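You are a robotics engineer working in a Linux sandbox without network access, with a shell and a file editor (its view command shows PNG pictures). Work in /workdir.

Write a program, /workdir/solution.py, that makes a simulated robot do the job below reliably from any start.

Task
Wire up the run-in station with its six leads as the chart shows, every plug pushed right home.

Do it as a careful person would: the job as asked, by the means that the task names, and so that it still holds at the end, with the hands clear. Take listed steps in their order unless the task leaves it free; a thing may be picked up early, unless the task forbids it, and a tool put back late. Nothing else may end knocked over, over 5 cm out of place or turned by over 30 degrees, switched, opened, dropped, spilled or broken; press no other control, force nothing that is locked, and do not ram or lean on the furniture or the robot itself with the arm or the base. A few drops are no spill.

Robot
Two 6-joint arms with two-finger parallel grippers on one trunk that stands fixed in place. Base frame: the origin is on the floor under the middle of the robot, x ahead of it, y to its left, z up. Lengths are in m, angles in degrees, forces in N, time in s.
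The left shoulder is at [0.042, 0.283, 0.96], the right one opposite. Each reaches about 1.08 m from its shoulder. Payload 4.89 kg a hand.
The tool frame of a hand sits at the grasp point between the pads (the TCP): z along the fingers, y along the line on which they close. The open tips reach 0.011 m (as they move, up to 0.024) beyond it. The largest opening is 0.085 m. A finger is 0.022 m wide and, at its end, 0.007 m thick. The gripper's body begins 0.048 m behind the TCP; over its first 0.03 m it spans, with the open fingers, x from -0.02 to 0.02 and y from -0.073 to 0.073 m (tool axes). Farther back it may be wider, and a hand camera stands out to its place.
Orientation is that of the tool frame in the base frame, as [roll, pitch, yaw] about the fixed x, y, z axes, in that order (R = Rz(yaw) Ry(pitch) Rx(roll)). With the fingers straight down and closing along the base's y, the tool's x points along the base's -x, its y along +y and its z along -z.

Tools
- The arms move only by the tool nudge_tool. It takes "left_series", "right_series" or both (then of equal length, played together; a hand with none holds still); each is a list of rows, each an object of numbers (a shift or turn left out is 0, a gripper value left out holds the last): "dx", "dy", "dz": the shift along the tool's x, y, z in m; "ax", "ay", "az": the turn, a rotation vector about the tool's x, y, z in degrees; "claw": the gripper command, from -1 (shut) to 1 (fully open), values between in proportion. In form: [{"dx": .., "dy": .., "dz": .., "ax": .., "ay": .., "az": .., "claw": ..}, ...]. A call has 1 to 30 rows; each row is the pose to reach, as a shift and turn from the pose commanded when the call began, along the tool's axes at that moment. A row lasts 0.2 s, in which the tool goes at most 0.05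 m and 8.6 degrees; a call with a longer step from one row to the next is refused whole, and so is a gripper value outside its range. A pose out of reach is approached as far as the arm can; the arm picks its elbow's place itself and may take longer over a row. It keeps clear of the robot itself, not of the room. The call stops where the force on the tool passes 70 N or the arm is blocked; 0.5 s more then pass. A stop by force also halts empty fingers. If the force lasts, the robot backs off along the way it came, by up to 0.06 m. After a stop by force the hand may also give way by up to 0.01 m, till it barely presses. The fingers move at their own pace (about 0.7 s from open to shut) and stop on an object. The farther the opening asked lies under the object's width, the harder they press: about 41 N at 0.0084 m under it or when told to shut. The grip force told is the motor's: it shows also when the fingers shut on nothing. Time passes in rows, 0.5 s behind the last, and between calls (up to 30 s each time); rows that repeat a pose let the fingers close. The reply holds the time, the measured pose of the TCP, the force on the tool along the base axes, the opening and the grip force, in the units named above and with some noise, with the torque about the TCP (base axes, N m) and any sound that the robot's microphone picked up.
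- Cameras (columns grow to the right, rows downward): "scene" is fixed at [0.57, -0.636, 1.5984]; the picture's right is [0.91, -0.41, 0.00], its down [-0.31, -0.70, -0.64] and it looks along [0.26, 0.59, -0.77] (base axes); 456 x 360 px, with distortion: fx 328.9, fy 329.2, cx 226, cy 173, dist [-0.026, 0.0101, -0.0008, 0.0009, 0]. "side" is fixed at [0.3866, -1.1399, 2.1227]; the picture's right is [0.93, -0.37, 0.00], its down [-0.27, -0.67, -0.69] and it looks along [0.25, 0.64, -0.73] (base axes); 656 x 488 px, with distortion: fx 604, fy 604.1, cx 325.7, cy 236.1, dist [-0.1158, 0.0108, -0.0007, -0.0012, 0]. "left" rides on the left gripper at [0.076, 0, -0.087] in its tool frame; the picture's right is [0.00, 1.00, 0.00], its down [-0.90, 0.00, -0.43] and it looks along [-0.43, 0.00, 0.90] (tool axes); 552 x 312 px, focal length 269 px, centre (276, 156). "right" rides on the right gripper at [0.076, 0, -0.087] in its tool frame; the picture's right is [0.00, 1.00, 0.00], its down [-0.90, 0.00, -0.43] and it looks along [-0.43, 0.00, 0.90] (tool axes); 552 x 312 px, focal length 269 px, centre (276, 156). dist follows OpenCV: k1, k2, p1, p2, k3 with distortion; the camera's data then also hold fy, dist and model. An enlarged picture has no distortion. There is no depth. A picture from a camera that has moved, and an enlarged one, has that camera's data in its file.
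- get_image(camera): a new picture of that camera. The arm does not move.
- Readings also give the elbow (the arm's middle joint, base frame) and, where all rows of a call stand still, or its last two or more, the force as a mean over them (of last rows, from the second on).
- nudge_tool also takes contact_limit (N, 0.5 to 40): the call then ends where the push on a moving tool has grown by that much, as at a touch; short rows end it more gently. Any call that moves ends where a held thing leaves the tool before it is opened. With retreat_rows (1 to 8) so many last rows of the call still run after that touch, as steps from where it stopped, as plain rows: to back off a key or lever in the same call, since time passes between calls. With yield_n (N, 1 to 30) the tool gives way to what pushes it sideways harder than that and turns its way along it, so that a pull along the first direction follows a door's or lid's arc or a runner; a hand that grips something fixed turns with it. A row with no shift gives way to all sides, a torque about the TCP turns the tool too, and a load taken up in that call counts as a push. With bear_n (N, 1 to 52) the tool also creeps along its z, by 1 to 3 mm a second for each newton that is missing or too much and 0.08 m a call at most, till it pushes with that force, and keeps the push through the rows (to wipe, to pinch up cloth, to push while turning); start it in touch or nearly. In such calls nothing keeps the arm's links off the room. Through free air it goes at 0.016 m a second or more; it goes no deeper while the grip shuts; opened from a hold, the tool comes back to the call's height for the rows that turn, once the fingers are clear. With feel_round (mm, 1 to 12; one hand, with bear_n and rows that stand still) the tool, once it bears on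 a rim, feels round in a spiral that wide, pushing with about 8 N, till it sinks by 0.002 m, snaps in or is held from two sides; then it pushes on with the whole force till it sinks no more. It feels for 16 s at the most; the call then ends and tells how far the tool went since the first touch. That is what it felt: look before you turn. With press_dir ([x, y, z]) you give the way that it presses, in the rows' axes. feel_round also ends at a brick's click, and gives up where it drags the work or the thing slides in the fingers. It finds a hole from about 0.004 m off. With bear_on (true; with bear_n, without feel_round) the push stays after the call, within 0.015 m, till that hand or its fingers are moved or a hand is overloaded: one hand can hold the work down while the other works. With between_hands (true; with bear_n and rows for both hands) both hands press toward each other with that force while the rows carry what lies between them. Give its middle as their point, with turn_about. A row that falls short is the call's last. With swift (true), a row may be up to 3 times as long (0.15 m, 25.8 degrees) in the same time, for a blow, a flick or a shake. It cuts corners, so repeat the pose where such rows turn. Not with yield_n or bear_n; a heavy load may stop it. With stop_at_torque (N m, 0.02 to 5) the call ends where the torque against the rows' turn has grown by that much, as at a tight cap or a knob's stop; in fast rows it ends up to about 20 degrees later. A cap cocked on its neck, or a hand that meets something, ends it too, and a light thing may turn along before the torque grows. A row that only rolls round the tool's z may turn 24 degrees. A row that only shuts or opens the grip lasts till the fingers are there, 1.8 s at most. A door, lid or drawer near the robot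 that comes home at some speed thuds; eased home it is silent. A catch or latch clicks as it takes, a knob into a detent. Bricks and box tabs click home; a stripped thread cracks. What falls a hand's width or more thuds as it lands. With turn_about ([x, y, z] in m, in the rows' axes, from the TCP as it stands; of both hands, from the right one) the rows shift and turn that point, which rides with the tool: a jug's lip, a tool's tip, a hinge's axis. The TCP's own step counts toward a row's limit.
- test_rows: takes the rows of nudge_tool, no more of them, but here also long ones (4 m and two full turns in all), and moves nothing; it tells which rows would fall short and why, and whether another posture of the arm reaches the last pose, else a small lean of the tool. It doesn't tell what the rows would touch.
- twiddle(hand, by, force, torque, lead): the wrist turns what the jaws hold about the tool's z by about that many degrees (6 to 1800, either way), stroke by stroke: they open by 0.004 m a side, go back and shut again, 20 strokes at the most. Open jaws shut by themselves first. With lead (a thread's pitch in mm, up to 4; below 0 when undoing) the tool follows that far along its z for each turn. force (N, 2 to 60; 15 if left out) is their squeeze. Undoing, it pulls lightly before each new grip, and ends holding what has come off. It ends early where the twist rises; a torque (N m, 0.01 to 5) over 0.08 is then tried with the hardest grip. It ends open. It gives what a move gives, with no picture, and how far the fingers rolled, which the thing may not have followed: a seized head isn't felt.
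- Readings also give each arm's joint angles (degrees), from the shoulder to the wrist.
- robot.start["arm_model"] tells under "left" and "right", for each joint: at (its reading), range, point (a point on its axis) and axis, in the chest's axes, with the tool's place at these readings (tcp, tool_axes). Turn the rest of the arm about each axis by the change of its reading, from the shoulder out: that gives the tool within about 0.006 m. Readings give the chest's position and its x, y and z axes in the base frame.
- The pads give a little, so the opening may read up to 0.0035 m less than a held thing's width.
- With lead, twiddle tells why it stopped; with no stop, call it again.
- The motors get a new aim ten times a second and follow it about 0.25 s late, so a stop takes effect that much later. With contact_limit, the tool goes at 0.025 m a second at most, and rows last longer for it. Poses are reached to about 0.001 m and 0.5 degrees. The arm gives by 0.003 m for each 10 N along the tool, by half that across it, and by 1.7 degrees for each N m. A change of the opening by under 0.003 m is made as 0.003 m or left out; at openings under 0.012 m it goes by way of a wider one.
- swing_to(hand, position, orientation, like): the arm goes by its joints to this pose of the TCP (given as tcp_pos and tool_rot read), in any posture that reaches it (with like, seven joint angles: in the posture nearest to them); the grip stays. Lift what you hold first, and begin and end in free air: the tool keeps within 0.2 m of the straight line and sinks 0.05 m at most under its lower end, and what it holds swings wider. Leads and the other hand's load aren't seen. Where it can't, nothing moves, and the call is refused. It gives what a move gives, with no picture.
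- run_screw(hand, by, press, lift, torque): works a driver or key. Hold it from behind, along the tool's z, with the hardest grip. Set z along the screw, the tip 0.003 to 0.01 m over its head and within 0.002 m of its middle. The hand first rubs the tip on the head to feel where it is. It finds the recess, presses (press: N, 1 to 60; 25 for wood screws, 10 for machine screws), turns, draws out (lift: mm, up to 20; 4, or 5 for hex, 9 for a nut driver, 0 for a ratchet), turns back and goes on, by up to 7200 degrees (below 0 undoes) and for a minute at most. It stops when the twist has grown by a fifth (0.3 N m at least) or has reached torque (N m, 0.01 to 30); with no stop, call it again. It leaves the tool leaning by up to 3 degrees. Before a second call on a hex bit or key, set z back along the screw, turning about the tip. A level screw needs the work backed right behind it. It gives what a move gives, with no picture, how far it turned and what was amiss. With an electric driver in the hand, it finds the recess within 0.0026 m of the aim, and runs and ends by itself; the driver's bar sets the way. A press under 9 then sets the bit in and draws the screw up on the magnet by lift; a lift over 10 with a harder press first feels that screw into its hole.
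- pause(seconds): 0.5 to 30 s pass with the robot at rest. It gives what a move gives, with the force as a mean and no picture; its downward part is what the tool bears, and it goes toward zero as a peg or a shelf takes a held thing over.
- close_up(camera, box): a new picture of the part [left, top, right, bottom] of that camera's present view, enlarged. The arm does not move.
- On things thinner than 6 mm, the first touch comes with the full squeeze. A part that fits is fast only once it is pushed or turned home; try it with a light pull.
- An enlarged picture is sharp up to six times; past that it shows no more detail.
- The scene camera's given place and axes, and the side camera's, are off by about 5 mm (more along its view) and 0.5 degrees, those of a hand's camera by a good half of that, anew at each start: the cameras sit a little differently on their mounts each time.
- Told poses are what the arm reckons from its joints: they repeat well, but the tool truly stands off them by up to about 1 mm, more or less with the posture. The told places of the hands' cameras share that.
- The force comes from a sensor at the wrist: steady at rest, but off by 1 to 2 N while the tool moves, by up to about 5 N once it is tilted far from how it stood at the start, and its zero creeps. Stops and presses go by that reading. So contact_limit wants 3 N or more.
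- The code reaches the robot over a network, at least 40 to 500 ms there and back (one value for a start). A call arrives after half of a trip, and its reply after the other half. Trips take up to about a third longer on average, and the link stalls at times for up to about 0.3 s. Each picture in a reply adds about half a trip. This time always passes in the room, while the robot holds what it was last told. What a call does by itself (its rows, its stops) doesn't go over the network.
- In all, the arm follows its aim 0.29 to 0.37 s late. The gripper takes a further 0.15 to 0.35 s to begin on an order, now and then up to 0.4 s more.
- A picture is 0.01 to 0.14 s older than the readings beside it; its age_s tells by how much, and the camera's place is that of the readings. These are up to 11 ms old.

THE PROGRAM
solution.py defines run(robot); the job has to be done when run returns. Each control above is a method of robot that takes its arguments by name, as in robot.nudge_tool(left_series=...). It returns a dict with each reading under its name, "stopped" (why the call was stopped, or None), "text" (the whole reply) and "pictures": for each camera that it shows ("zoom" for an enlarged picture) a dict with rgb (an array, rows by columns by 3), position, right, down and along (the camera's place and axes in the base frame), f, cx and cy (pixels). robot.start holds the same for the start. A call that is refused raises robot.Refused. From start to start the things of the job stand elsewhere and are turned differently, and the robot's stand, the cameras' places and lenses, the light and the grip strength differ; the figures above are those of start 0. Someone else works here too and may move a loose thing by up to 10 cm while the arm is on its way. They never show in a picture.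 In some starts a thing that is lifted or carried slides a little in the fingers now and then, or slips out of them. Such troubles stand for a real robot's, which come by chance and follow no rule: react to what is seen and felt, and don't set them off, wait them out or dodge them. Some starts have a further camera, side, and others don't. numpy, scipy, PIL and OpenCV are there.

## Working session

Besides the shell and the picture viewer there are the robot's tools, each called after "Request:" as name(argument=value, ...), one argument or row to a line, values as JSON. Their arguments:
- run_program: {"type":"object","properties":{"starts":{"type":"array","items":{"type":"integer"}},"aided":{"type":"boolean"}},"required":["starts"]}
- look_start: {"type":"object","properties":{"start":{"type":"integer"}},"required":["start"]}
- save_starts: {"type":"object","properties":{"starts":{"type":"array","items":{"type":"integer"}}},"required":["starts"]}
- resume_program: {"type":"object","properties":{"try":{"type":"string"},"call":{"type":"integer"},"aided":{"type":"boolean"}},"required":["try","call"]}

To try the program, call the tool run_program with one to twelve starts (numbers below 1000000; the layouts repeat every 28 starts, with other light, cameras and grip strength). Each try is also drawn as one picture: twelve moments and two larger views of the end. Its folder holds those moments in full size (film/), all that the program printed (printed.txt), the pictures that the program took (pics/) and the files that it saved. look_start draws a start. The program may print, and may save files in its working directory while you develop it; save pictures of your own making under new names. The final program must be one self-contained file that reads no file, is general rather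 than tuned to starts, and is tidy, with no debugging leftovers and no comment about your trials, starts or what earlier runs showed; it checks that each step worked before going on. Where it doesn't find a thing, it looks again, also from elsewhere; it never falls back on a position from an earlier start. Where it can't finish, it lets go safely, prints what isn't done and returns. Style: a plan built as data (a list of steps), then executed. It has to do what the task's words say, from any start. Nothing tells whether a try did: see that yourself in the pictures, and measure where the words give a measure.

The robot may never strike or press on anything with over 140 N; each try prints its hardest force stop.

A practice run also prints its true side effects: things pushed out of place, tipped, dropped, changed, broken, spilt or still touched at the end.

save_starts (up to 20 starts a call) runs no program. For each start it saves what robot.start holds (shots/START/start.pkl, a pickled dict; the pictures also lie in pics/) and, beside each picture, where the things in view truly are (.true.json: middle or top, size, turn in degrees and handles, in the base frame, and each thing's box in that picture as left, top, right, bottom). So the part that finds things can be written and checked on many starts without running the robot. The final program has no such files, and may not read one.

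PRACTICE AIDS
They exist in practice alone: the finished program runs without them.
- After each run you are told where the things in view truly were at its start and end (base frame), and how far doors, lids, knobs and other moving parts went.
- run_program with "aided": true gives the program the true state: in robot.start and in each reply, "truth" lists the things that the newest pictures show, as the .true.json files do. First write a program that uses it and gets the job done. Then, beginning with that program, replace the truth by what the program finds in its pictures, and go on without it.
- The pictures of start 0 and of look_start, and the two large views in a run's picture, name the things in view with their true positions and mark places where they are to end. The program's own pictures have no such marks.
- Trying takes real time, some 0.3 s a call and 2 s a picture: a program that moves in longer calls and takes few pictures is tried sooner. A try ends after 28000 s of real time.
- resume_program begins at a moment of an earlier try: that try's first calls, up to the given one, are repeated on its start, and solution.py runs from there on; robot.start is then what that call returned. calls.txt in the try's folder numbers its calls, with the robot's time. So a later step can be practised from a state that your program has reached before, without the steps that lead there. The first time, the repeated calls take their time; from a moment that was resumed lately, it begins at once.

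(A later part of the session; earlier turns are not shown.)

Request:
run_program(
  starts=[84,86,88,89,92,93,97,98,100,101,103,109],
  aided=true,
)

```text
start 84: the program ran to its end; ended at 2622 s after 1072 calls; force stops 0; side effects: none; picture: runs/019_start84/film.png
truly, at the start (base frame, m): black station lead middle [0.689, 0.108, 0.743]; black lead plug middle [0.699, 0.373, 0.746], turned -2.0 degrees; black lead plug middle [0.678, -0.157, 0.746], turned 178.0 degrees; white station lead middle [0.78, 0.182, 0.742]; white lead plug middle [0.812, 0.446, 0.744], turned -7.0 degrees; white lead plug middle [0.747, -0.081, 0.744], turned 173.0 degrees; blue station lead middle [0.851, -0.172, 0.743]; blue lead plug middle [0.847, 0.094, 0.745], turned 1.0 degrees; blue lead plug middle [0.855, -0.437, 0.745], turned -179.0 degrees; red station lead middle [0.825, 0.058, 0.743]; red lead plug middle [0.859, 0.322, 0.745], turned -7.0 degrees; red lead plug middle [0.795, -0.206, 0.745], turned 173.0 degrees; green station lead middle [0.87, -0.087, 0.743]; green lead plug middle [0.862, 0.181, 0.745], turned 1.0 degrees; green lead plug middle [0.876, -0.354, 0.745], turned -179.0 degrees; yellow station lead middle [0.726, -0.096, 0.743]
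truly, at the end (base frame, m): black station lead middle [0.777, 0.228, 0.761]; black lead plug middle [0.873, 0.335, 0.774], turned -91.0 degrees; black lead plug middle [0.873, 0.046, 0.775], turned -93.0 degrees; white station lead middle [0.78, 0.144, 0.76]; white lead plug middle [0.874, 0.235, 0.774], turned -91.0 degrees; white lead plug middle [0.874, 0.007, 0.774], turned -89.0 degrees; blue station lead middle [0.686, -0.137, 0.712]; blue lead plug middle [0.874, -0.233, 0.774], turned 90.0 degrees; blue lead plug middle [0.623, -0.092, 0.533], turned 152.0 degrees; red station lead middle [0.79, 0.079, 0.757]; red lead plug middle [0.874, 0.134, 0.774], turned -94.0 degrees; red lead plug middle [0.874, -0.069, 0.774], turned 90.0 degrees; green station lead middle [0.778, -0.165, 0.76]; green lead plug middle [0.877, -0.107, 0.774], turned 90.0 degrees; green lead plug middle [0.877, -0.33, 0.774], turned 90.0 degrees; yellow station lead middle [0.766, -0.249, 0.757]
Not done: the blue lead is not home in DRIVER OUT 1.
t 2622 snaps 12 {'rake': 4, 'move aside': 15, 'felt': 12, 'brushed': 1, 'SETBACK': 6}

start 86: the program ran to its end; ended at 1694 s after 791 calls; force stops 0; side effects: none; picture: runs/019_start86/film.png
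truly, at the start (base frame, m): black station lead middle [0.571, -0.418, 0.743]; black lead plug middle [0.772, -0.246, 0.746], turned -52.0 degrees; black lead plug middle [0.366, -0.585, 0.746], turned 126.0 degrees; white station lead middle [0.684, -0.324, 0.743]; white lead plug middle [0.903, -0.175, 0.744], turned -56.0 degrees; white lead plug middle [0.454, -0.454, 0.744], turned 116.0 degrees; blue station lead middle [0.527, -0.641, 0.743]; blue lead plug middle [0.71, -0.45, 0.745], turned -49.0 degrees; blue lead plug middle [0.332, -0.821, 0.745], turned 131.0 degrees; red station lead middle [0.62, -0.464, 0.743]; red lead plug middle [0.823, -0.293, 0.745], turned -50.0 degrees; red lead plug middle [0.418, -0.636, 0.745], turned 130.0 degrees; green station lead middle [0.444, -0.684, 0.743]; green lead plug middle [0.653, -0.518, 0.746], turned -55.0 degrees; green lead plug middle [0.243, -0.861, 0.745], turned 129.0 degrees; yellow station lead middle [0.54, -0.493, 0.743]
truly, at the end (base frame, m): black station lead middle [0.753, -0.311, 0.766]; black lead plug middle [0.89, -0.274, 0.774], turned -135.0 degrees; black lead plug middle [0.685, -0.48, 0.774], turned 44.0 degrees; white station lead middle [0.686, -0.342, 0.757]; white lead plug middle [0.82, -0.346, 0.774], turned -135.0 degrees; white lead plug middle [0.659, -0.507, 0.774], turned 45.0 degrees; blue station lead middle [0.503, -0.513, 0.756]; blue lead plug middle [0.632, -0.534, 0.774], turned -135.0 degrees; blue lead plug middle [0.49, -0.676, 0.774], turned -139.0 degrees; red station lead middle [0.598, -0.424, 0.756]; red lead plug middle [0.748, -0.418, 0.774], turned -135.0 degrees; red lead plug middle [0.604, -0.561, 0.775], turned -133.0 degrees; green station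 lead middle [0.435, -0.585, 0.756]; green lead plug middle [0.58, -0.589, 0.774], turned 44.0 degrees; green lead plug middle [0.423, -0.747, 0.774], turned -136.0 degrees; yellow station lead middle [0.404, -0.616, 0.755]
All twelve plugs are home.
t 1694 snaps 12 {'rake': 8, 'move aside': 9, 'felt': 6, 'brushed': 1, 'SETBACK': 5}

start 88: the program ran to its end; ended at 2628 s after 1044 calls; force stops 0; side effects: none; picture: runs/019_start88/film.png
truly, at the start (base frame, m): black station lead middle [0.628, 0.044, 0.743]; black lead plug middle [0.623, 0.309, 0.746], turned 1.0 degrees; black lead plug middle [0.63, -0.221, 0.746], turned -179.0 degrees; white station lead middle [0.783, 0.071, 0.743]; white lead plug middle [0.759, 0.335, 0.744], turned 6.0 degrees; white lead plug middle [0.797, -0.194, 0.747], turned -177.0 degrees; blue station lead middle [0.773, -0.198, 0.743]; blue lead plug middle [0.758, 0.066, 0.745], turned 8.0 degrees; blue lead plug middle [0.771, -0.464, 0.745], turned 179.0 degrees; red station lead middle [0.807, -0.103, 0.743]; red lead plug middle [0.825, 0.161, 0.745], turned -4.0 degrees; red lead plug middle [0.755, -0.362, 0.746], turned 163.0 degrees; green station lead middle [0.8, -0.242, 0.744]; green lead plug middle [0.724, 0.008, 0.745], turned 33.0 degrees; green lead plug middle [0.812, -0.508, 0.745], turned 179.0 degrees; yellow station lead middle [0.699, -0.262, 0.743]
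truly, at the end (base frame, m): black station lead middle [0.708, 0.125, 0.755]; black lead plug middle [0.824, 0.285, 0.773], turned -90.0 degrees; black lead plug middle [0.824, -0.005, 0.774], turned -90.0 degrees; white station lead middle [0.749, 0.076, 0.753]; white lead plug middle [0.824, 0.185, 0.774], turned -89.0 degrees; white lead plug middle [0.824, -0.043, 0.774], turned -89.0 degrees; blue station lead middle [0.702, -0.146, 0.758]; blue lead plug middle [0.824, -0.081, 0.773], turned -90.0 degrees; blue lead plug middle [0.694, -0.08, 0.753], turned -29.0 degrees; red station lead middle [0.705, -0.008, 0.761]; red lead plug middle [0.824, 0.083, 0.774], turned -91.0 degrees; red lead plug middle [0.824, -0.119, 0.774], turned 91.0 degrees; green station lead middle [0.696, -0.272, 0.753]; green lead plug middle [0.827, -0.157, 0.774], turned -90.0 degrees; green lead plug middle [0.827, -0.38, 0.774], turned -90.0 degrees; yellow station lead middle [0.713, -0.357, 0.761]
Not done: the blue lead is not home in DOCK B.
t 2628 snaps 11 {'rake': 2, 'move aside': 12, 'felt': 23, 'SETBACK': 8}

start 89: the program ran to its end; ended at 2223 s after 962 calls; force stops 0; side effects: none; picture: runs/019_start89/film.png
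truly, at the start (base frame, m): black station lead middle [0.672, 0.036, 0.743]; black lead plug middle [0.665, 0.301, 0.746], turned 2.0 degrees; black lead plug middle [0.685, -0.229, 0.746], turned -178.0 degrees; white station lead middle [0.699, 0.181, 0.743]; white lead plug middle [0.7, 0.447, 0.744], turned -3.0 degrees; white lead plug middle [0.721, -0.082, 0.745], turned -171.0 degrees; blue station lead middle [0.814, -0.161, 0.743]; blue lead plug middle [0.827, 0.104, 0.745], turned -2.0 degrees; blue lead plug middle [0.809, -0.427, 0.745], turned 179.0 degrees; red station lead middle [0.787, 0.069, 0.746]; red lead plug middle [0.765, 0.333, 0.745], turned 6.0 degrees; red lead plug middle [0.822, -0.191, 0.747], turned -160.0 degrees; green station lead middle [0.803, -0.226, 0.758]; green lead plug middle [0.894, -0.017, 0.811], turned 124.0 degrees; green lead plug middle [0.788, -0.487, 0.745], turned 177.0 degrees; yellow station lead middle [0.71, -0.061, 0.743]
truly, at the end (base frame, m): black station lead middle [0.719, 0.209, 0.755]; black lead plug middle [0.824, 0.385, 0.774], turned -89.0 degrees; black lead plug middle [0.824, 0.095, 0.774], turned -89.0 degrees; white station lead middle [0.736, 0.125, 0.758]; white lead plug middle [0.824, 0.284, 0.774], turned -86.0 degrees; white lead plug middle [0.824, 0.056, 0.774], turned -87.0 degrees; blue station lead middle [0.717, -0.119, 0.751]; blue lead plug middle [0.824, 0.019, 0.773], turned -91.0 degrees; blue lead plug middle [0.824, -0.183, 0.774], turned -90.0 degrees; red station lead middle [0.731, 0.096, 0.756]; red lead plug middle [0.824, 0.184, 0.774], turned -93.0 degrees; red lead plug middle [0.824, -0.019, 0.774], turned -90.0 degrees; green station lead middle [0.717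, -0.151, 0.756]; green lead plug middle [0.827, -0.057, 0.774], turned 91.0 degrees; green lead plug middle [0.827, -0.28, 0.774], turned -90.0 degrees; yellow station lead middle [0.762, -0.167, 0.765]
All twelve plugs are home.
t 2223 snaps 12 {'move aside': 20, 'felt': 7, 'brushed': 2, 'SETBACK': 4}

start 92: the program ran to its end; ended at 2490 s after 1216 calls; force stops 0; side effects: none; picture: runs/019_start92/film.png
truly, at the start (base frame, m): black station lead middle [0.632, 0.057, 0.743]; black lead plug middle [0.65, 0.32, 0.746], turned -4.0 degrees; black lead plug middle [0.611, -0.205, 0.746], turned -176.0 degrees; white station lead middle [0.726, -0.091, 0.742]; white lead plug middle [0.702, 0.173, 0.744], turned 5.0 degrees; white lead plug middle [0.75, -0.356, 0.744], turned -175.0 degrees; blue station lead middle [0.797, -0.283, 0.743]; blue lead plug middle [0.81, -0.019, 0.747], turned -7.0 degrees; blue lead plug middle [0.814, -0.547, 0.745], turned -176.0 degrees; red station lead middle [0.787, 0.042, 0.743]; red lead plug middle [0.749, 0.305, 0.745], turned 5.0 degrees; red lead plug middle [0.813, -0.219, 0.747], turned 173.0 degrees; green station lead middle [0.826, -0.188, 0.743]; green lead plug middle [0.822, 0.08, 0.745], turned 1.0 degrees; green lead plug middle [0.828, -0.456, 0.745], turned -179.0 degrees; yellow station lead middle [0.63, -0.171, 0.744]
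truly, at the end (base frame, m): black station lead middle [0.727, 0.116, 0.755]; black lead plug middle [0.823, 0.285, 0.774], turned -91.0 degrees; black lead plug middle [0.824, -0.005, 0.774], turned -91.0 degrees; white station lead middle [0.719, 0.03, 0.756]; white lead plug middle [0.824, 0.185, 0.773], turned -89.0 degrees; white lead plug middle [0.824, -0.044, 0.774], turned -88.0 degrees; blue station lead middle [0.736, -0.239, 0.756]; blue lead plug middle [0.824, -0.081, 0.774], turned -90.0 degrees; blue lead plug middle [0.824, -0.284, 0.774], turned -86.0 degrees; red station lead middle [0.703, 0.008, 0.755]; red lead plug middle [0.824, 0.083, 0.774], turned -91.0 degrees; red lead plug middle [0.824, -0.119, 0.775], turned -90.0 degrees; green station lead middle [0.704, -0.262, 0.759]; green lead plug middle [0.827, -0.157, 0.774], turned 90.0 degrees; green lead plug middle [0.827, -0.38, 0.774], turned -90.0 degrees; yellow station lead middle [0.649, -0.4, 0.717]
Not done: the yellow lead is not home in DRIVER NET.
t 2490 snaps 11 {'rake': 3, 'move aside': 18, 'felt': 5, 'brushed': 3, 'SETBACK': 5}

start 93: the program ran to its end; ended at 1520 s after 630 calls; force stops 0; side effects: none; picture: runs/019_start93/film.png
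truly, at the start (base frame, m): black station lead middle [0.735, 0.032, 0.745]; black lead plug middle [0.842, 0.252, 0.75], turned -54.0 degrees; black lead plug middle [0.734, -0.226, 0.746], turned -177.0 degrees; white station lead middle [0.721, 0.11, 0.742]; white lead plug middle [0.695, 0.374, 0.744], turned 6.0 degrees; white lead plug middle [0.739, -0.155, 0.744], turned -172.0 degrees; blue station lead middle [0.838, -0.123, 0.743]; blue lead plug middle [0.861, 0.142, 0.748], turned -5.0 degrees; blue lead plug middle [0.819, -0.388, 0.745], turned 176.0 degrees; red station lead middle [0.856, 0.076, 0.743]; red lead plug middle [0.834, 0.341, 0.745], turned 4.0 degrees; red lead plug middle [0.876, -0.189, 0.745], turned -179.0 degrees; green station lead middle [0.835, -0.249, 0.744]; green lead plug middle [0.675, -0.07, 0.746], turned 72.0 degrees; green lead plug middle [0.885, -0.503, 0.746], turned -176.0 degrees; yellow station lead middle [0.701, -0.111, 0.743]
truly, at the end (base frame, m): black station lead middle [0.756, 0.243, 0.755]; black lead plug middle [0.874, 0.385, 0.774], turned -90.0 degrees; black lead plug middle [0.874, 0.095, 0.774], turned -90.0 degrees; white station lead middle [0.774, 0.111, 0.762]; white lead plug middle [0.874, 0.284, 0.774], turned -86.0 degrees; white lead plug middle [0.874, 0.056, 0.774], turned -86.0 degrees; blue station lead middle [0.769, -0.131, 0.752]; blue lead plug middle [0.718, 0.059, 0.746], turned 88.0 degrees; blue lead plug middle [0.874, -0.183, 0.774], turned -90.0 degrees; red station lead middle [0.764, 0.099, 0.756]; red lead plug middle [0.874, 0.183, 0.774], turned -90.0 degrees; red lead plug middle [0.874, -0.019, 0.774], turned 91.0 degrees; green station lead middle [0.769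, -0.171, 0.754]; green lead plug middle [0.772, -0.01, 0.764], turned 92.0 degrees; green lead plug middle [0.877, -0.28, 0.774], turned -90.0 degrees; yellow station lead middle [0.764, -0.204, 0.759]
Not done: the blue lead is not home in DRIVER OUT 1.
Not done: the green lead is not home in DRIVER LAMP.
t 1520 snaps 10 {'move aside': 8, 'felt': 1, 'SETBACK': 10}

start 97: the program ran to its end; ended at 1643 s after 759 calls; force stops 0; side effects: none; picture: runs/019_start97/film.png
truly, at the start (base frame, m): black station lead middle [0.782, 0.085, 0.743]; black lead plug middle [0.714, 0.341, 0.746], turned 15.0 degrees; black lead plug middle [0.874, -0.161, 0.746], turned -152.0 degrees; white station lead middle [0.809, 0.177, 0.742]; white lead plug middle [0.757, 0.437, 0.744], turned 11.0 degrees; white lead plug middle [0.861, -0.083, 0.744], turned -164.0 degrees; blue station lead middle [0.833, -0.113, 0.743]; blue lead plug middle [0.795, 0.15, 0.745], turned 9.0 degrees; blue lead plug middle [0.862, -0.377, 0.745], turned -175.0 degrees; red station lead middle [0.812, 0.247, 0.743]; red lead plug middle [0.764, 0.508, 0.745], turned 10.0 degrees; red lead plug middle [0.86, -0.015, 0.745], turned -170.0 degrees; green station lead middle [0.778, -0.013, 0.744]; green lead plug middle [0.782, 0.255, 0.745], turned 0.0 degrees; green lead plug middle [0.782, -0.28, 0.745], turned -180.0 degrees; yellow station lead middle [0.726, -0.162, 0.743]
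truly, at the end (base frame, m): black station lead middle [0.782, 0.252, 0.753]; black lead plug middle [0.874, 0.435, 0.774], turned -89.0 degrees; black lead plug middle [0.874, 0.145, 0.774], turned -89.0 degrees; white station lead middle [0.756, 0.196, 0.76]; white lead plug middle [0.874, 0.335, 0.774], turned -89.0 degrees; white lead plug middle [0.874, 0.107, 0.774], turned -90.0 degrees; blue station lead middle [0.781, -0.041, 0.753]; blue lead plug middle [0.874, 0.069, 0.775], turned -90.0 degrees; blue lead plug middle [0.874, -0.133, 0.774], turned -89.0 degrees; red station lead middle [0.778, 0.19, 0.759]; red lead plug middle [0.874, 0.233, 0.774], turned -91.0 degrees; red lead plug middle [0.874, 0.031, 0.774], turned 90.0 degrees; green station lead middle [0.751, -0.09, 0.755]; green lead plug middle [0.877, -0.007, 0.774], turned -90.0 degrees; green lead plug middle [0.877, -0.23, 0.774], turned -91.0 degrees; yellow station lead middle [0.777, -0.142, 0.758]
All twelve plugs are home.
t 1643 snaps 12 {'rake': 2, 'move aside': 10, 'felt': 2, 'brushed': 2, 'SETBACK': 7}

start 98: the program ran to its end; ended at 1539 s after 636 calls; force stops 0; side effects: none; picture: runs/019_start98/film.png
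truly, at the start (base frame, m): black station lead middle [0.741, -0.12, 0.743]; black lead plug middle [0.699, 0.142, 0.746], turned 9.0 degrees; black lead plug middle [0.781, -0.382, 0.746], turned -171.0 degrees; white station lead middle [0.845, -0.012, 0.761]; white lead plug middle [0.824, 0.246, 0.744], turned 1.0 degrees; white lead plug middle [0.935, -0.237, 0.811], turned -136.0 degrees; blue station lead middle [0.867, -0.242, 0.743]; blue lead plug middle [0.862, 0.023, 0.745], turned 2.0 degrees; blue lead plug middle [0.862, -0.508, 0.745], turned 177.0 degrees; red station lead middle [0.832, 0.004, 0.744]; red lead plug middle [0.871, 0.257, 0.745], turned 12.0 degrees; red lead plug middle [0.79, -0.252, 0.745], turned 174.0 degrees; green station lead middle [0.862, -0.345, 0.743]; green lead plug middle [0.875, -0.079, 0.745], turned 3.0 degrees; green lead plug middle [0.838, -0.611, 0.745], turned 178.0 degrees; yellow station lead middle [0.686, -0.235, 0.743]
truly, at the end (base frame, m): black station lead middle [0.774, 0.055, 0.758]; black lead plug middle [0.874, 0.235, 0.774], turned -89.0 degrees; black lead plug middle [0.874, -0.055, 0.774], turned -90.0 degrees; white station lead middle [0.768, 0.025, 0.756]; white lead plug middle [0.874, 0.135, 0.774], turned -90.0 degrees; white lead plug middle [0.874, -0.093, 0.774], turned -89.0 degrees; blue station lead middle [0.797, -0.291, 0.757]; blue lead plug middle [0.874, -0.131, 0.774], turned 89.0 degrees; blue lead plug middle [0.874, -0.333, 0.774], turned -90.0 degrees; red station lead middle [0.814, 0.008, 0.766]; red lead plug middle [0.874, 0.033, 0.774], turned -90.0 degrees; red lead plug middle [0.874, -0.169, 0.775], turned -90.0 degrees; green station lead middle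 [0.749, -0.32, 0.758]; green lead plug middle [0.877, -0.207, 0.774], turned -94.0 degrees; green lead plug middle [0.877, -0.43, 0.774], turned -90.0 degrees; yellow station lead middle [0.754, -0.377, 0.755]
All twelve plugs are home.
t 1539 snaps 12 {'rake': 4, 'move aside': 8, 'felt': 1, 'SETBACK': 1}

start 100: the program ran to its end; ended at 2747 s after 1171 calls; force stops 0; side effects: none; picture: runs/019_start100/film.png
truly, at the start (base frame, m): black station lead middle [0.616, 0.029, 0.743]; black lead plug middle [0.616, 0.294, 0.746], turned 0.0 degrees; black lead plug middle [0.614, -0.236, 0.746], turned 180.0 degrees; white station lead middle [0.654, -0.07, 0.742]; white lead plug middle [0.69, 0.193, 0.744], turned -8.0 degrees; white lead plug middle [0.618, -0.333, 0.744], turned 172.0 degrees; blue station lead middle [0.763, -0.221, 0.743]; blue lead plug middle [0.77, 0.044, 0.745], turned -1.0 degrees; blue lead plug middle [0.756, -0.486, 0.745], turned 179.0 degrees; red station lead middle [0.824, 0.069, 0.743]; red lead plug middle [0.827, 0.334, 0.745], turned -1.0 degrees; red lead plug middle [0.827, -0.196, 0.745], turned 180.0 degrees; green station lead middle [0.808, -0.244, 0.743]; green lead plug middle [0.804, 0.024, 0.745], turned 0.0 degrees; green lead plug middle [0.808, -0.512, 0.745], turned -180.0 degrees; yellow station lead middle [0.688, -0.142, 0.743]
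truly, at the end (base frame, m): black station lead middle [0.714, 0.125, 0.754]; black lead plug middle [0.823, 0.285, 0.774], turned -89.0 degrees; black lead plug middle [0.824, -0.005, 0.774], turned -89.0 degrees; white station lead middle [0.706, 0.049, 0.757]; white lead plug middle [0.824, 0.185, 0.774], turned -90.0 degrees; white lead plug middle [0.824, -0.044, 0.774], turned -88.0 degrees; blue station lead middle [0.717, -0.251, 0.755]; blue lead plug middle [0.736, -0.247, 0.756], turned -147.0 degrees; blue lead plug middle [0.824, -0.284, 0.774], turned -87.0 degrees; red station lead middle [0.705, -0.027, 0.751]; red lead plug middle [0.824, 0.083, 0.774], turned -90.0 degrees; red lead plug middle [0.605, -0.202, 0.752], turned 86.0 degrees; green station lead middle [0.703, -0.28, 0.757]; green lead plug middle [0.827, -0.157, 0.774], turned 91.0 degrees; green lead plug middle [0.827, -0.38, 0.774], turned -91.0 degrees; yellow station lead middle [0.716, -0.303, 0.761]
Not done: the blue lead is not home in DRIVER OUT 1.
Not done: the red lead is not home in DRIVER OUT 2.
t 2747 snaps 10 {'rake': 2, 'move aside': 20, 'felt': 8, 'brushed': 3, 'SETBACK': 10}

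start 101: the program ran to its end; ended at 1212 s after 540 calls; force stops 0; side effects: none; picture: runs/019_start101/film.png
truly, at the start (base frame, m): black station lead middle [0.662, 0.039, 0.743]; black lead plug middle [0.668, 0.303, 0.746], turned -1.0 degrees; black lead plug middle [0.657, -0.226, 0.746], turned 179.0 degrees; white station lead middle [0.732, -0.07, 0.742]; white lead plug middle [0.744, 0.193, 0.744], turned 0.0 degrees; white lead plug middle [0.732, -0.33, 0.744], turned -166.0 degrees; blue station lead middle [0.857, -0.241, 0.743]; blue lead plug middle [0.862, 0.024, 0.745], turned -2.0 degrees; blue lead plug middle [0.854, -0.507, 0.745], turned 179.0 degrees; red station lead middle [0.822, 0.014, 0.743]; red lead plug middle [0.852, 0.277, 0.745], turned -7.0 degrees; red lead plug middle [0.791, -0.25, 0.745], turned 173.0 degrees; green station lead middle [0.735, -0.146, 0.746]; green lead plug middle [0.679, 0.105, 0.745], turned -164.0 degrees; green lead plug middle [0.649, -0.355, 0.745], turned -64.0 degrees; yellow station lead middle [0.812, -0.364, 0.743]
truly, at the end (base frame, m): black station lead middle [0.769, 0.058, 0.759]; black lead plug middle [0.874, 0.235, 0.774], turned -89.0 degrees; black lead plug middle [0.874, -0.055, 0.774], turned -90.0 degrees; white station lead middle [0.752, -0.008, 0.753]; white lead plug middle [0.874, 0.135, 0.774], turned -90.0 degrees; white lead plug middle [0.874, -0.093, 0.773], turned -89.0 degrees; blue station lead middle [0.763, -0.271, 0.756]; blue lead plug middle [0.874, -0.13, 0.774], turned -91.0 degrees; blue lead plug middle [0.874, -0.333, 0.774], turned -89.0 degrees; red station lead middle [0.811, -0.015, 0.753]; red lead plug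 middle [0.874, 0.033, 0.774], turned -90.0 degrees; red lead plug middle [0.874, -0.169, 0.775], turned -91.0 degrees; green station lead middle [0.746, -0.305, 0.755]; green lead plug middle [0.877, -0.207, 0.774], turned 90.0 degrees; green lead plug middle [0.877, -0.43, 0.774], turned 90.0 degrees; yellow station lead middle [0.753, -0.387, 0.755]
All twelve plugs are home.
t 1212 snaps 12 {'rake': 2, 'move aside': 4, 'felt': 2, 'brushed': 1, 'SETBACK': 1}

start 103: the program ran to its end; ended at 1726 s after 812 calls; force stops 0; side effects: none; picture: runs/019_start103/film.png
truly, at the start (base frame, m): black station lead middle [0.803, -0.044, 0.743]; black lead plug middle [0.813, 0.22, 0.746], turned -3.0 degrees; black lead plug middle [0.792, -0.309, 0.746], turned 178.0 degrees; white station lead middle [0.736, 0.115, 0.742]; white lead plug middle [0.721, 0.379, 0.744], turned 0.0 degrees; white lead plug middle [0.75, -0.149, 0.744], turned -176.0 degrees; blue station lead middle [0.772, -0.117, 0.744]; blue lead plug middle [0.704, 0.139, 0.745], turned 18.0 degrees; blue lead plug middle [0.828, -0.376, 0.745], turned -166.0 degrees; red station lead middle [0.859, 0.051, 0.743]; red lead plug middle [0.87, 0.316, 0.745], turned -2.0 degrees; red lead plug middle [0.849, -0.214, 0.745], turned 178.0 degrees; green station lead middle [0.871, -0.246, 0.743]; green lead plug middle [0.881, 0.021, 0.745], turned -9.0 degrees; green lead plug middle [0.879, -0.514, 0.745], turned -178.0 degrees; yellow station lead middle [0.728, -0.124, 0.744]
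truly, at the end (base frame, m): black station lead middle [0.755, 0.188, 0.754]; black lead plug middle [0.873, 0.335, 0.774], turned 89.0 degrees; black lead plug middle [0.874, 0.045, 0.774], turned 90.0 degrees; white station lead middle [0.759, 0.148, 0.755]; white lead plug middle [0.874, 0.235, 0.774], turned -89.0 degrees; white lead plug middle [0.874, 0.007, 0.774], turned -90.0 degrees; blue station lead middle [0.829, -0.209, 0.769]; blue lead plug middle [0.874, -0.032, 0.774], turned 93.0 degrees; blue lead plug middle [0.874, -0.233, 0.774], turned -91.0 degrees; red station lead middle [0.832, 0.11, 0.757]; red lead plug middle [0.874, 0.133, 0.774], turned -90.0 degrees; red lead plug middle [0.874, -0.068, 0.774], turned -91.0 degrees; green station lead middle [0.792, -0.259, 0.769]; green lead plug middle [0.877, -0.107, 0.774], turned 94.0 degrees; green lead plug middle [0.877, -0.33, 0.774], turned -91.0 degrees; yellow station lead middle [0.771, -0.245, 0.756]
All twelve plugs are home.
t 1726 snaps 12 {'rake': 4, 'move aside': 8, 'felt': 2, 'brushed': 5, 'SETBACK': 5}

start 109: the program ran to its end; ended at 2110 s after 1009 calls; force stops 0; side effects: none; picture: runs/019_start109/film.png
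truly, at the start (base frame, m): black station lead middle [0.684, 0.134, 0.743]; black lead plug middle [0.701, 0.398, 0.746], turned -4.0 degrees; black lead plug middle [0.666, -0.13, 0.746], turned 176.0 degrees; white station lead middle [0.782, 0.141, 0.742]; white lead plug middle [0.774, 0.405, 0.744], turned 0.0 degrees; white lead plug middle [0.785, -0.124, 0.744], turned -178.0 degrees; blue station lead middle [0.826, -0.058, 0.743]; blue lead plug middle [0.835, 0.207, 0.745], turned -2.0 degrees; blue lead plug middle [0.818, -0.323, 0.745], turned 177.0 degrees; red station lead middle [0.767, 0.062, 0.744]; red lead plug middle [0.801, 0.325, 0.745], turned -3.0 degrees; red lead plug middle [0.737, -0.202, 0.745], turned 175.0 degrees; green station lead middle [0.879, -0.087, 0.743]; green lead plug middle [0.871, 0.181, 0.745], turned 1.0 degrees; green lead plug middle [0.883, -0.355, 0.745], turned -180.0 degrees; yellow station lead middle [0.814, -0.171, 0.745]
truly, at the end (base frame, m): black station lead middle [0.767, 0.26, 0.757]; black lead plug middle [0.874, 0.435, 0.774], turned -89.0 degrees; black lead plug middle [0.873, 0.144, 0.774], turned -87.0 degrees; white station lead middle [0.791, 0.26, 0.755]; white lead plug middle [0.874, 0.336, 0.775], turned -93.0 degrees; white lead plug middle [0.874, 0.107, 0.774], turned 91.0 degrees; blue station lead middle [0.794, -0.017, 0.759]; blue lead plug middle [0.771, 0.075, 0.751], turned 133.0 degrees; blue lead plug middle [0.874, -0.132, 0.774], turned -93.0 degrees; red station lead middle [0.75, 0.128, 0.755]; red lead plug middle [0.874, 0.233, 0.773], turned -91.0 degrees; red lead plug middle [0.874, 0.03, 0.774], turned -87.0 degrees; green station lead middle [0.838,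 0.019, 0.755]; green lead plug middle [0.877, -0.007, 0.774], turned -90.0 degrees; green lead plug middle [0.87, -0.173, 0.746], turned -3.0 degrees; yellow station lead middle [0.821, -0.114, 0.783]
Not done: the blue lead is not home in DRIVER OUT 1.
Not done: the green lead is not home in LAMP.
t 2110 snaps 10 {'rake': 5, 'move aside': 11, 'felt': 5, 'brushed': 2, 'SETBACK': 10}
```

```bash
cd /workdir/dev && cat > steps.py <<'E'
import sys,glob,re
for d in sorted(sum([glob.glob(f'/workdir/runs/{a}*') for a in sys.argv[1:]],[])):
    out=[]
    for l in open(d+'/notes.txt'):
        w=l.split()
        if w[2]=='STEP':
            if w[3]!='check': out.append(('|' if w[3]=='connect' else '|~')+''.join(x[:4] if x!='DRIVER' else '' for x in w[4:-1]).lower()[:6]+('*' if w[4]=='DRIVER' else ''))
        elif w[2]=='rake': out.append('r')
        elif w[2]=='ways': out.append(re.findall(r"'(\w)",l)[0].replace('r',''))
        elif w[2]=='felt': out.append('f')
        elif w[2]=='from': out.append('P')
        elif w[2]=='SETBACK': out.append(f" <{w[0]} {' '.join(w[3:]).replace('the ','')[:32]}> ")
    print(d.split('start')[1],''.join(out))
E
python steps.py 019; python ins.py 019 | cut -c1-400 | head -14
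```

```text
100 |~lampb|~dockab|poweun|read|docka|netw|lampf|dockbf|~lamp*rb <293 something lies under fingers> |~out2*r|powe*bf|net*|scan*b|lamp*b <456 fingers did not shut on lead alo> |~out2*b <481 something lies under fingers> |~out2*b|lamp*b|out2*f|out1*bfff <667 blue plug did not find DRIVER OU> |out1*bb <731 lead slipped out of fingers> |out2*b <774 fingers did not shut on lead alo> |out2* <803 red plug is no longer where it w> |out1*bf|out2*b <920 fingers did not shut on lead alo> |out1*bbbbb <1046 blue plug stays entangled> |out2*ccbbb <1169 red plug stays entangled> 
101 |~dockab|~dockbr|poweun|read|docka|netw|lamp|dockb|~out1*rb|~net*|powe*|net*|scan*|lamp*|out2*b <412 something lies under fingers> |out1*bf|out2*bf
103 |~dockarr|~lamp* <86 green plug is no longer where it> |netw|lamp|dockbb|poweunb|readb|dockab <317 something lies under fingers> |~lamp* <345 green plug is no longer where it> |docka|~out2*r|~lamp*r|powe*b|scan*b|net*b|out2*f|lamp*bb <679 something lies under fingers> |out1*f|lamp*b <733 something lies under fingers> |lamp*b
109 |~lamp <60 green plug cannot be got at> |~lampb <95 green plug has moved> |~lamp <125 green plug cannot be got at> |poweun|readbb <210 something lies under fingers> |docka|netw|lamp <294 green plug cannot be got at> |~dockbb|dockbff|readbbf|lamp <482 green plug cannot be got at> |lamp <512 green plug cannot be got at> |~net*rb|~lamp*r|powe*|scan*|net*|out2*b <708 lead could not be carried all wa> |lamp*|out1*b <777 something lies under fingers> |out2*f|out1*bf|~out1*rrrc|out1*bbb <1006 lead slipped out of fingers> 
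84 |~dockbr|~dockar|~lampr|netw|lampb|dockbbfff <226 blue plug did not find DOCK B> |~lamp* <262 green plug cannot be got at> |~lamp* <290 green plug is no longer where it> |poweun|read|dockabfff|dockbbbbbb <533 blue plug stays entangled> |dockbrc|~lamp*c|powe*bf|scan*|net*b|lamp*b|out2*fff <858 red plug did not find DRIVER OUT> |out1*f|out2*b <914 lead could not be carried all wa> |out2*bf
86  <42 no free way for right hand> |~dockac|~dockbrb <133 no free way for right hand>  <147 no free way for right hand> |poweun|read|dockaf|netw|lampb|dockbf|~out1*r|~lamp*rrrrrr <442 green plug stays hemmed in> |~lamp*b|powe*b|scan*|out2*b <564 something lies under fingers> |net*|lamp*bf|out1*cbbf|out2*ff
88 |~lampb|~dockarr|poweun|readff|dockaf|netw|lamp|dockbbfff <303 blue plug did not find DOCK B> |dockbbff|dockbbfff <446 blue plug did not find DOCK B> |powe*|scan*b|net*bb|out2*bf|lamp*|out1*b|dockbff|dockbfff <817 blue plug did not find DOCK B> |dockbfff <868 blue plug did not find DOCK B> |dockbb <896 lead could not be carried all wa> |dockbfff <943 blue plug did not find DOCK B> |dockbbb <1020 fingers did not shut on lead alo> |dockb <1041 fingers did not shut on lead alo> 
89 |~dockbb|~lamp*b|poweun|read|dockab <183 lead slipped out of fingers> |dockaf|netw|lamp|dockb|~out1*b|~out2*|powe*|scan*bbbbb <504 white plug stays entangled> |out2*b <529 something lies under fingers> |net*b|lamp*bbbb|out1*bbfff|scan*bbbf|out2* <874 red plug is no longer where it w> |out2*bff
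92 |~lampr|~dockbb|poweun|read|docka|netw|lampb|dockbf|~out2*r|~lamp*r|powe*b|scan*b|lamp*b <450 something lies under fingers> |out2*cbbcb <576 red plug stays entangled> |out1*bfff <662 blue plug did not find DRIVER OU> |~lamp*cc <734 green plug is no longer where it> |lamp*b|out2*bbbbb <907 red plug stays entangled> |out1*|out2*f
93 |poweunb|read|docka|netw|lampb|dockbb|~out2*c|~out1*|powe*|net*|lamp*b <360 fingers did not shut on lead alo> |scan*c|out2*bf|out1*bb <502 blue plug is no longer where it > |lamp* <522 lead could not be carried all wa> |out1*b <542 no free way for left hand> |lamp* <553 green plug is no longer where it> |out1*b <566 no free way for left hand> |lamp* <577 green plug is no longer where it> |out1*b <590 no free way for left hand> |lamp* <601 green plug is no longer where it> |~lamp* <629 green plug is no longer where it> 
97 |~dockbb|netw|lampb|dockbf|poweun|readb <212 something lies under fingers> |docka <233 lead slipped out of fingers> |readb|docka|~out2*r|net*b|powe*|lamp*b|scan*b <474 something lies under fingers> |out2*f|out1*bbb|scan*r <607 something is in fingers' way> |~scan*c <630 lead could not be carried all wa> |scan*b <675 fingers did not shut on lead alo> |scan* <696 fingers did not shut on lead alo> |scan*
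98 |~dockbrr|~dockarr|~scan*b|poweun|read|docka <183 red plug is no longer where it w> |docka|netw|lamp|dockb|~out1*b|~lamp*c|net*|lamp*b|powe*|out1*f|scan*bbbb|out2*
black 24 fit mean [ 0.6 -0.   0.1  0.   1.  -0.2 18.5] sd [0.7 0.3 0.2 0.  0.6 0.1 3.9] | off [ 0.4 -0.2 -0.8] [1.7 0.5 0.7] felt 2 {26: 20, 12: 2, 38: 2}
white 24 fit mean [ 0.1  0.  -0.   0.   1.1 -0.  13.5] sd [1.  0.3 0.3 1.1 0.8 0.2 4. ] | off [-0.3 -0.1 -0.1] [1.2 0.5 0.6] felt 3 {26: 20, 38: 3, 12: 1}
red 24 fit mean [ 0.7 -0.   0.2 -0.3 -0.2 -0.  15.4] sd [0.6 0.3 0.2 1.1 1.  0.2 5.8] | off [0.8 0.1 0. ] [1.5 0.9 1.6] felt 15 {26: 10, 99: 1, 38: 11, 46: 2}
yellow 23 fit mean [ 0.9 -0.   0.5  0.  -0.6 -0.  13.5] sd [0.6 0.4 0.2 0.4 0.1 0.1 1.1] | off [-0.7  0.1 -0.2] [0.9 0.4 0.3] felt 0 {26: 19, 12: 4}
green 22 fit mean [ 0.5  0.   0.2  0.  -0.2 -0.  11.4] sd [0.6 0.3 0.2 0.  0.3 0.2 2. ] | off [ 1.2 -0.1 -0.4] [1.7 0.4 0.4] felt 2 {38: 4, 12: 5, 26: 13}
blue 24 fit mean [ 1.1 -0.1  0.2  0.   0.6  0.  15.2] sd [0.9 0.3 0.3 0.9 1.4 0.2 7.6] | off [0.  0.2 0.3] [2.5 0.7 2.1] felt 14 {38: 5, 99: 4, 26: 12, 46: 2, 12: 1}
hover green [-0.3  0.  -0.1] [0.8 0.3 0.4] [  8.5  10.7 100. ]
hover red [-0.5  0.   0.1] [0.8 0.4 0.7] [15.  20.3 38. ]
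hover black [-0.5  0.  -0.2] [0.7 0.3 0.3] [11. 18. 23.]
hover white [ 0.   0.  -0.1] [0.8 0.5 0.5] [12. 20. 31.]
hover yellow [-0.6 -0.1 -0.1] [0.5 0.4 0.2] [12. 17. 26.]
hover blue [-0.9  0.   0. ] [0.8 0.7 1.3] [15.5 24.  36. ]
touch [-0.9 -0.5  0.1  0.6 11.2]
standing DRIVER OUT 2 [(-4.2, 0.42), (1.9, 1.0), (-8.8, 0.39), (-0.2, 0.09)] | DRIVER OUT 1 [(15.8, 1.0), (15.3, 1.0), (16.0, 1.0), (-0.3, 0.09)] | NETWORK [(0.3, 0.09), (0.1, 0.1), (0.1, 0.1), (0.2, 0.09)] | LAMP [(0.9, 0.08), (0.6, 0.09), (0.6, 0.08), (0.8, 0.08)] | DOCK B [(0.3, 0.1), (-0.3, 0.09), (0.6, 0.09), (0.0, 0.13)] | DRIVER NET [(0.1, 0.09), (-0.3, 0.1), (0.1, 0.1), (0.3, 0.1)] | DRIVE
```

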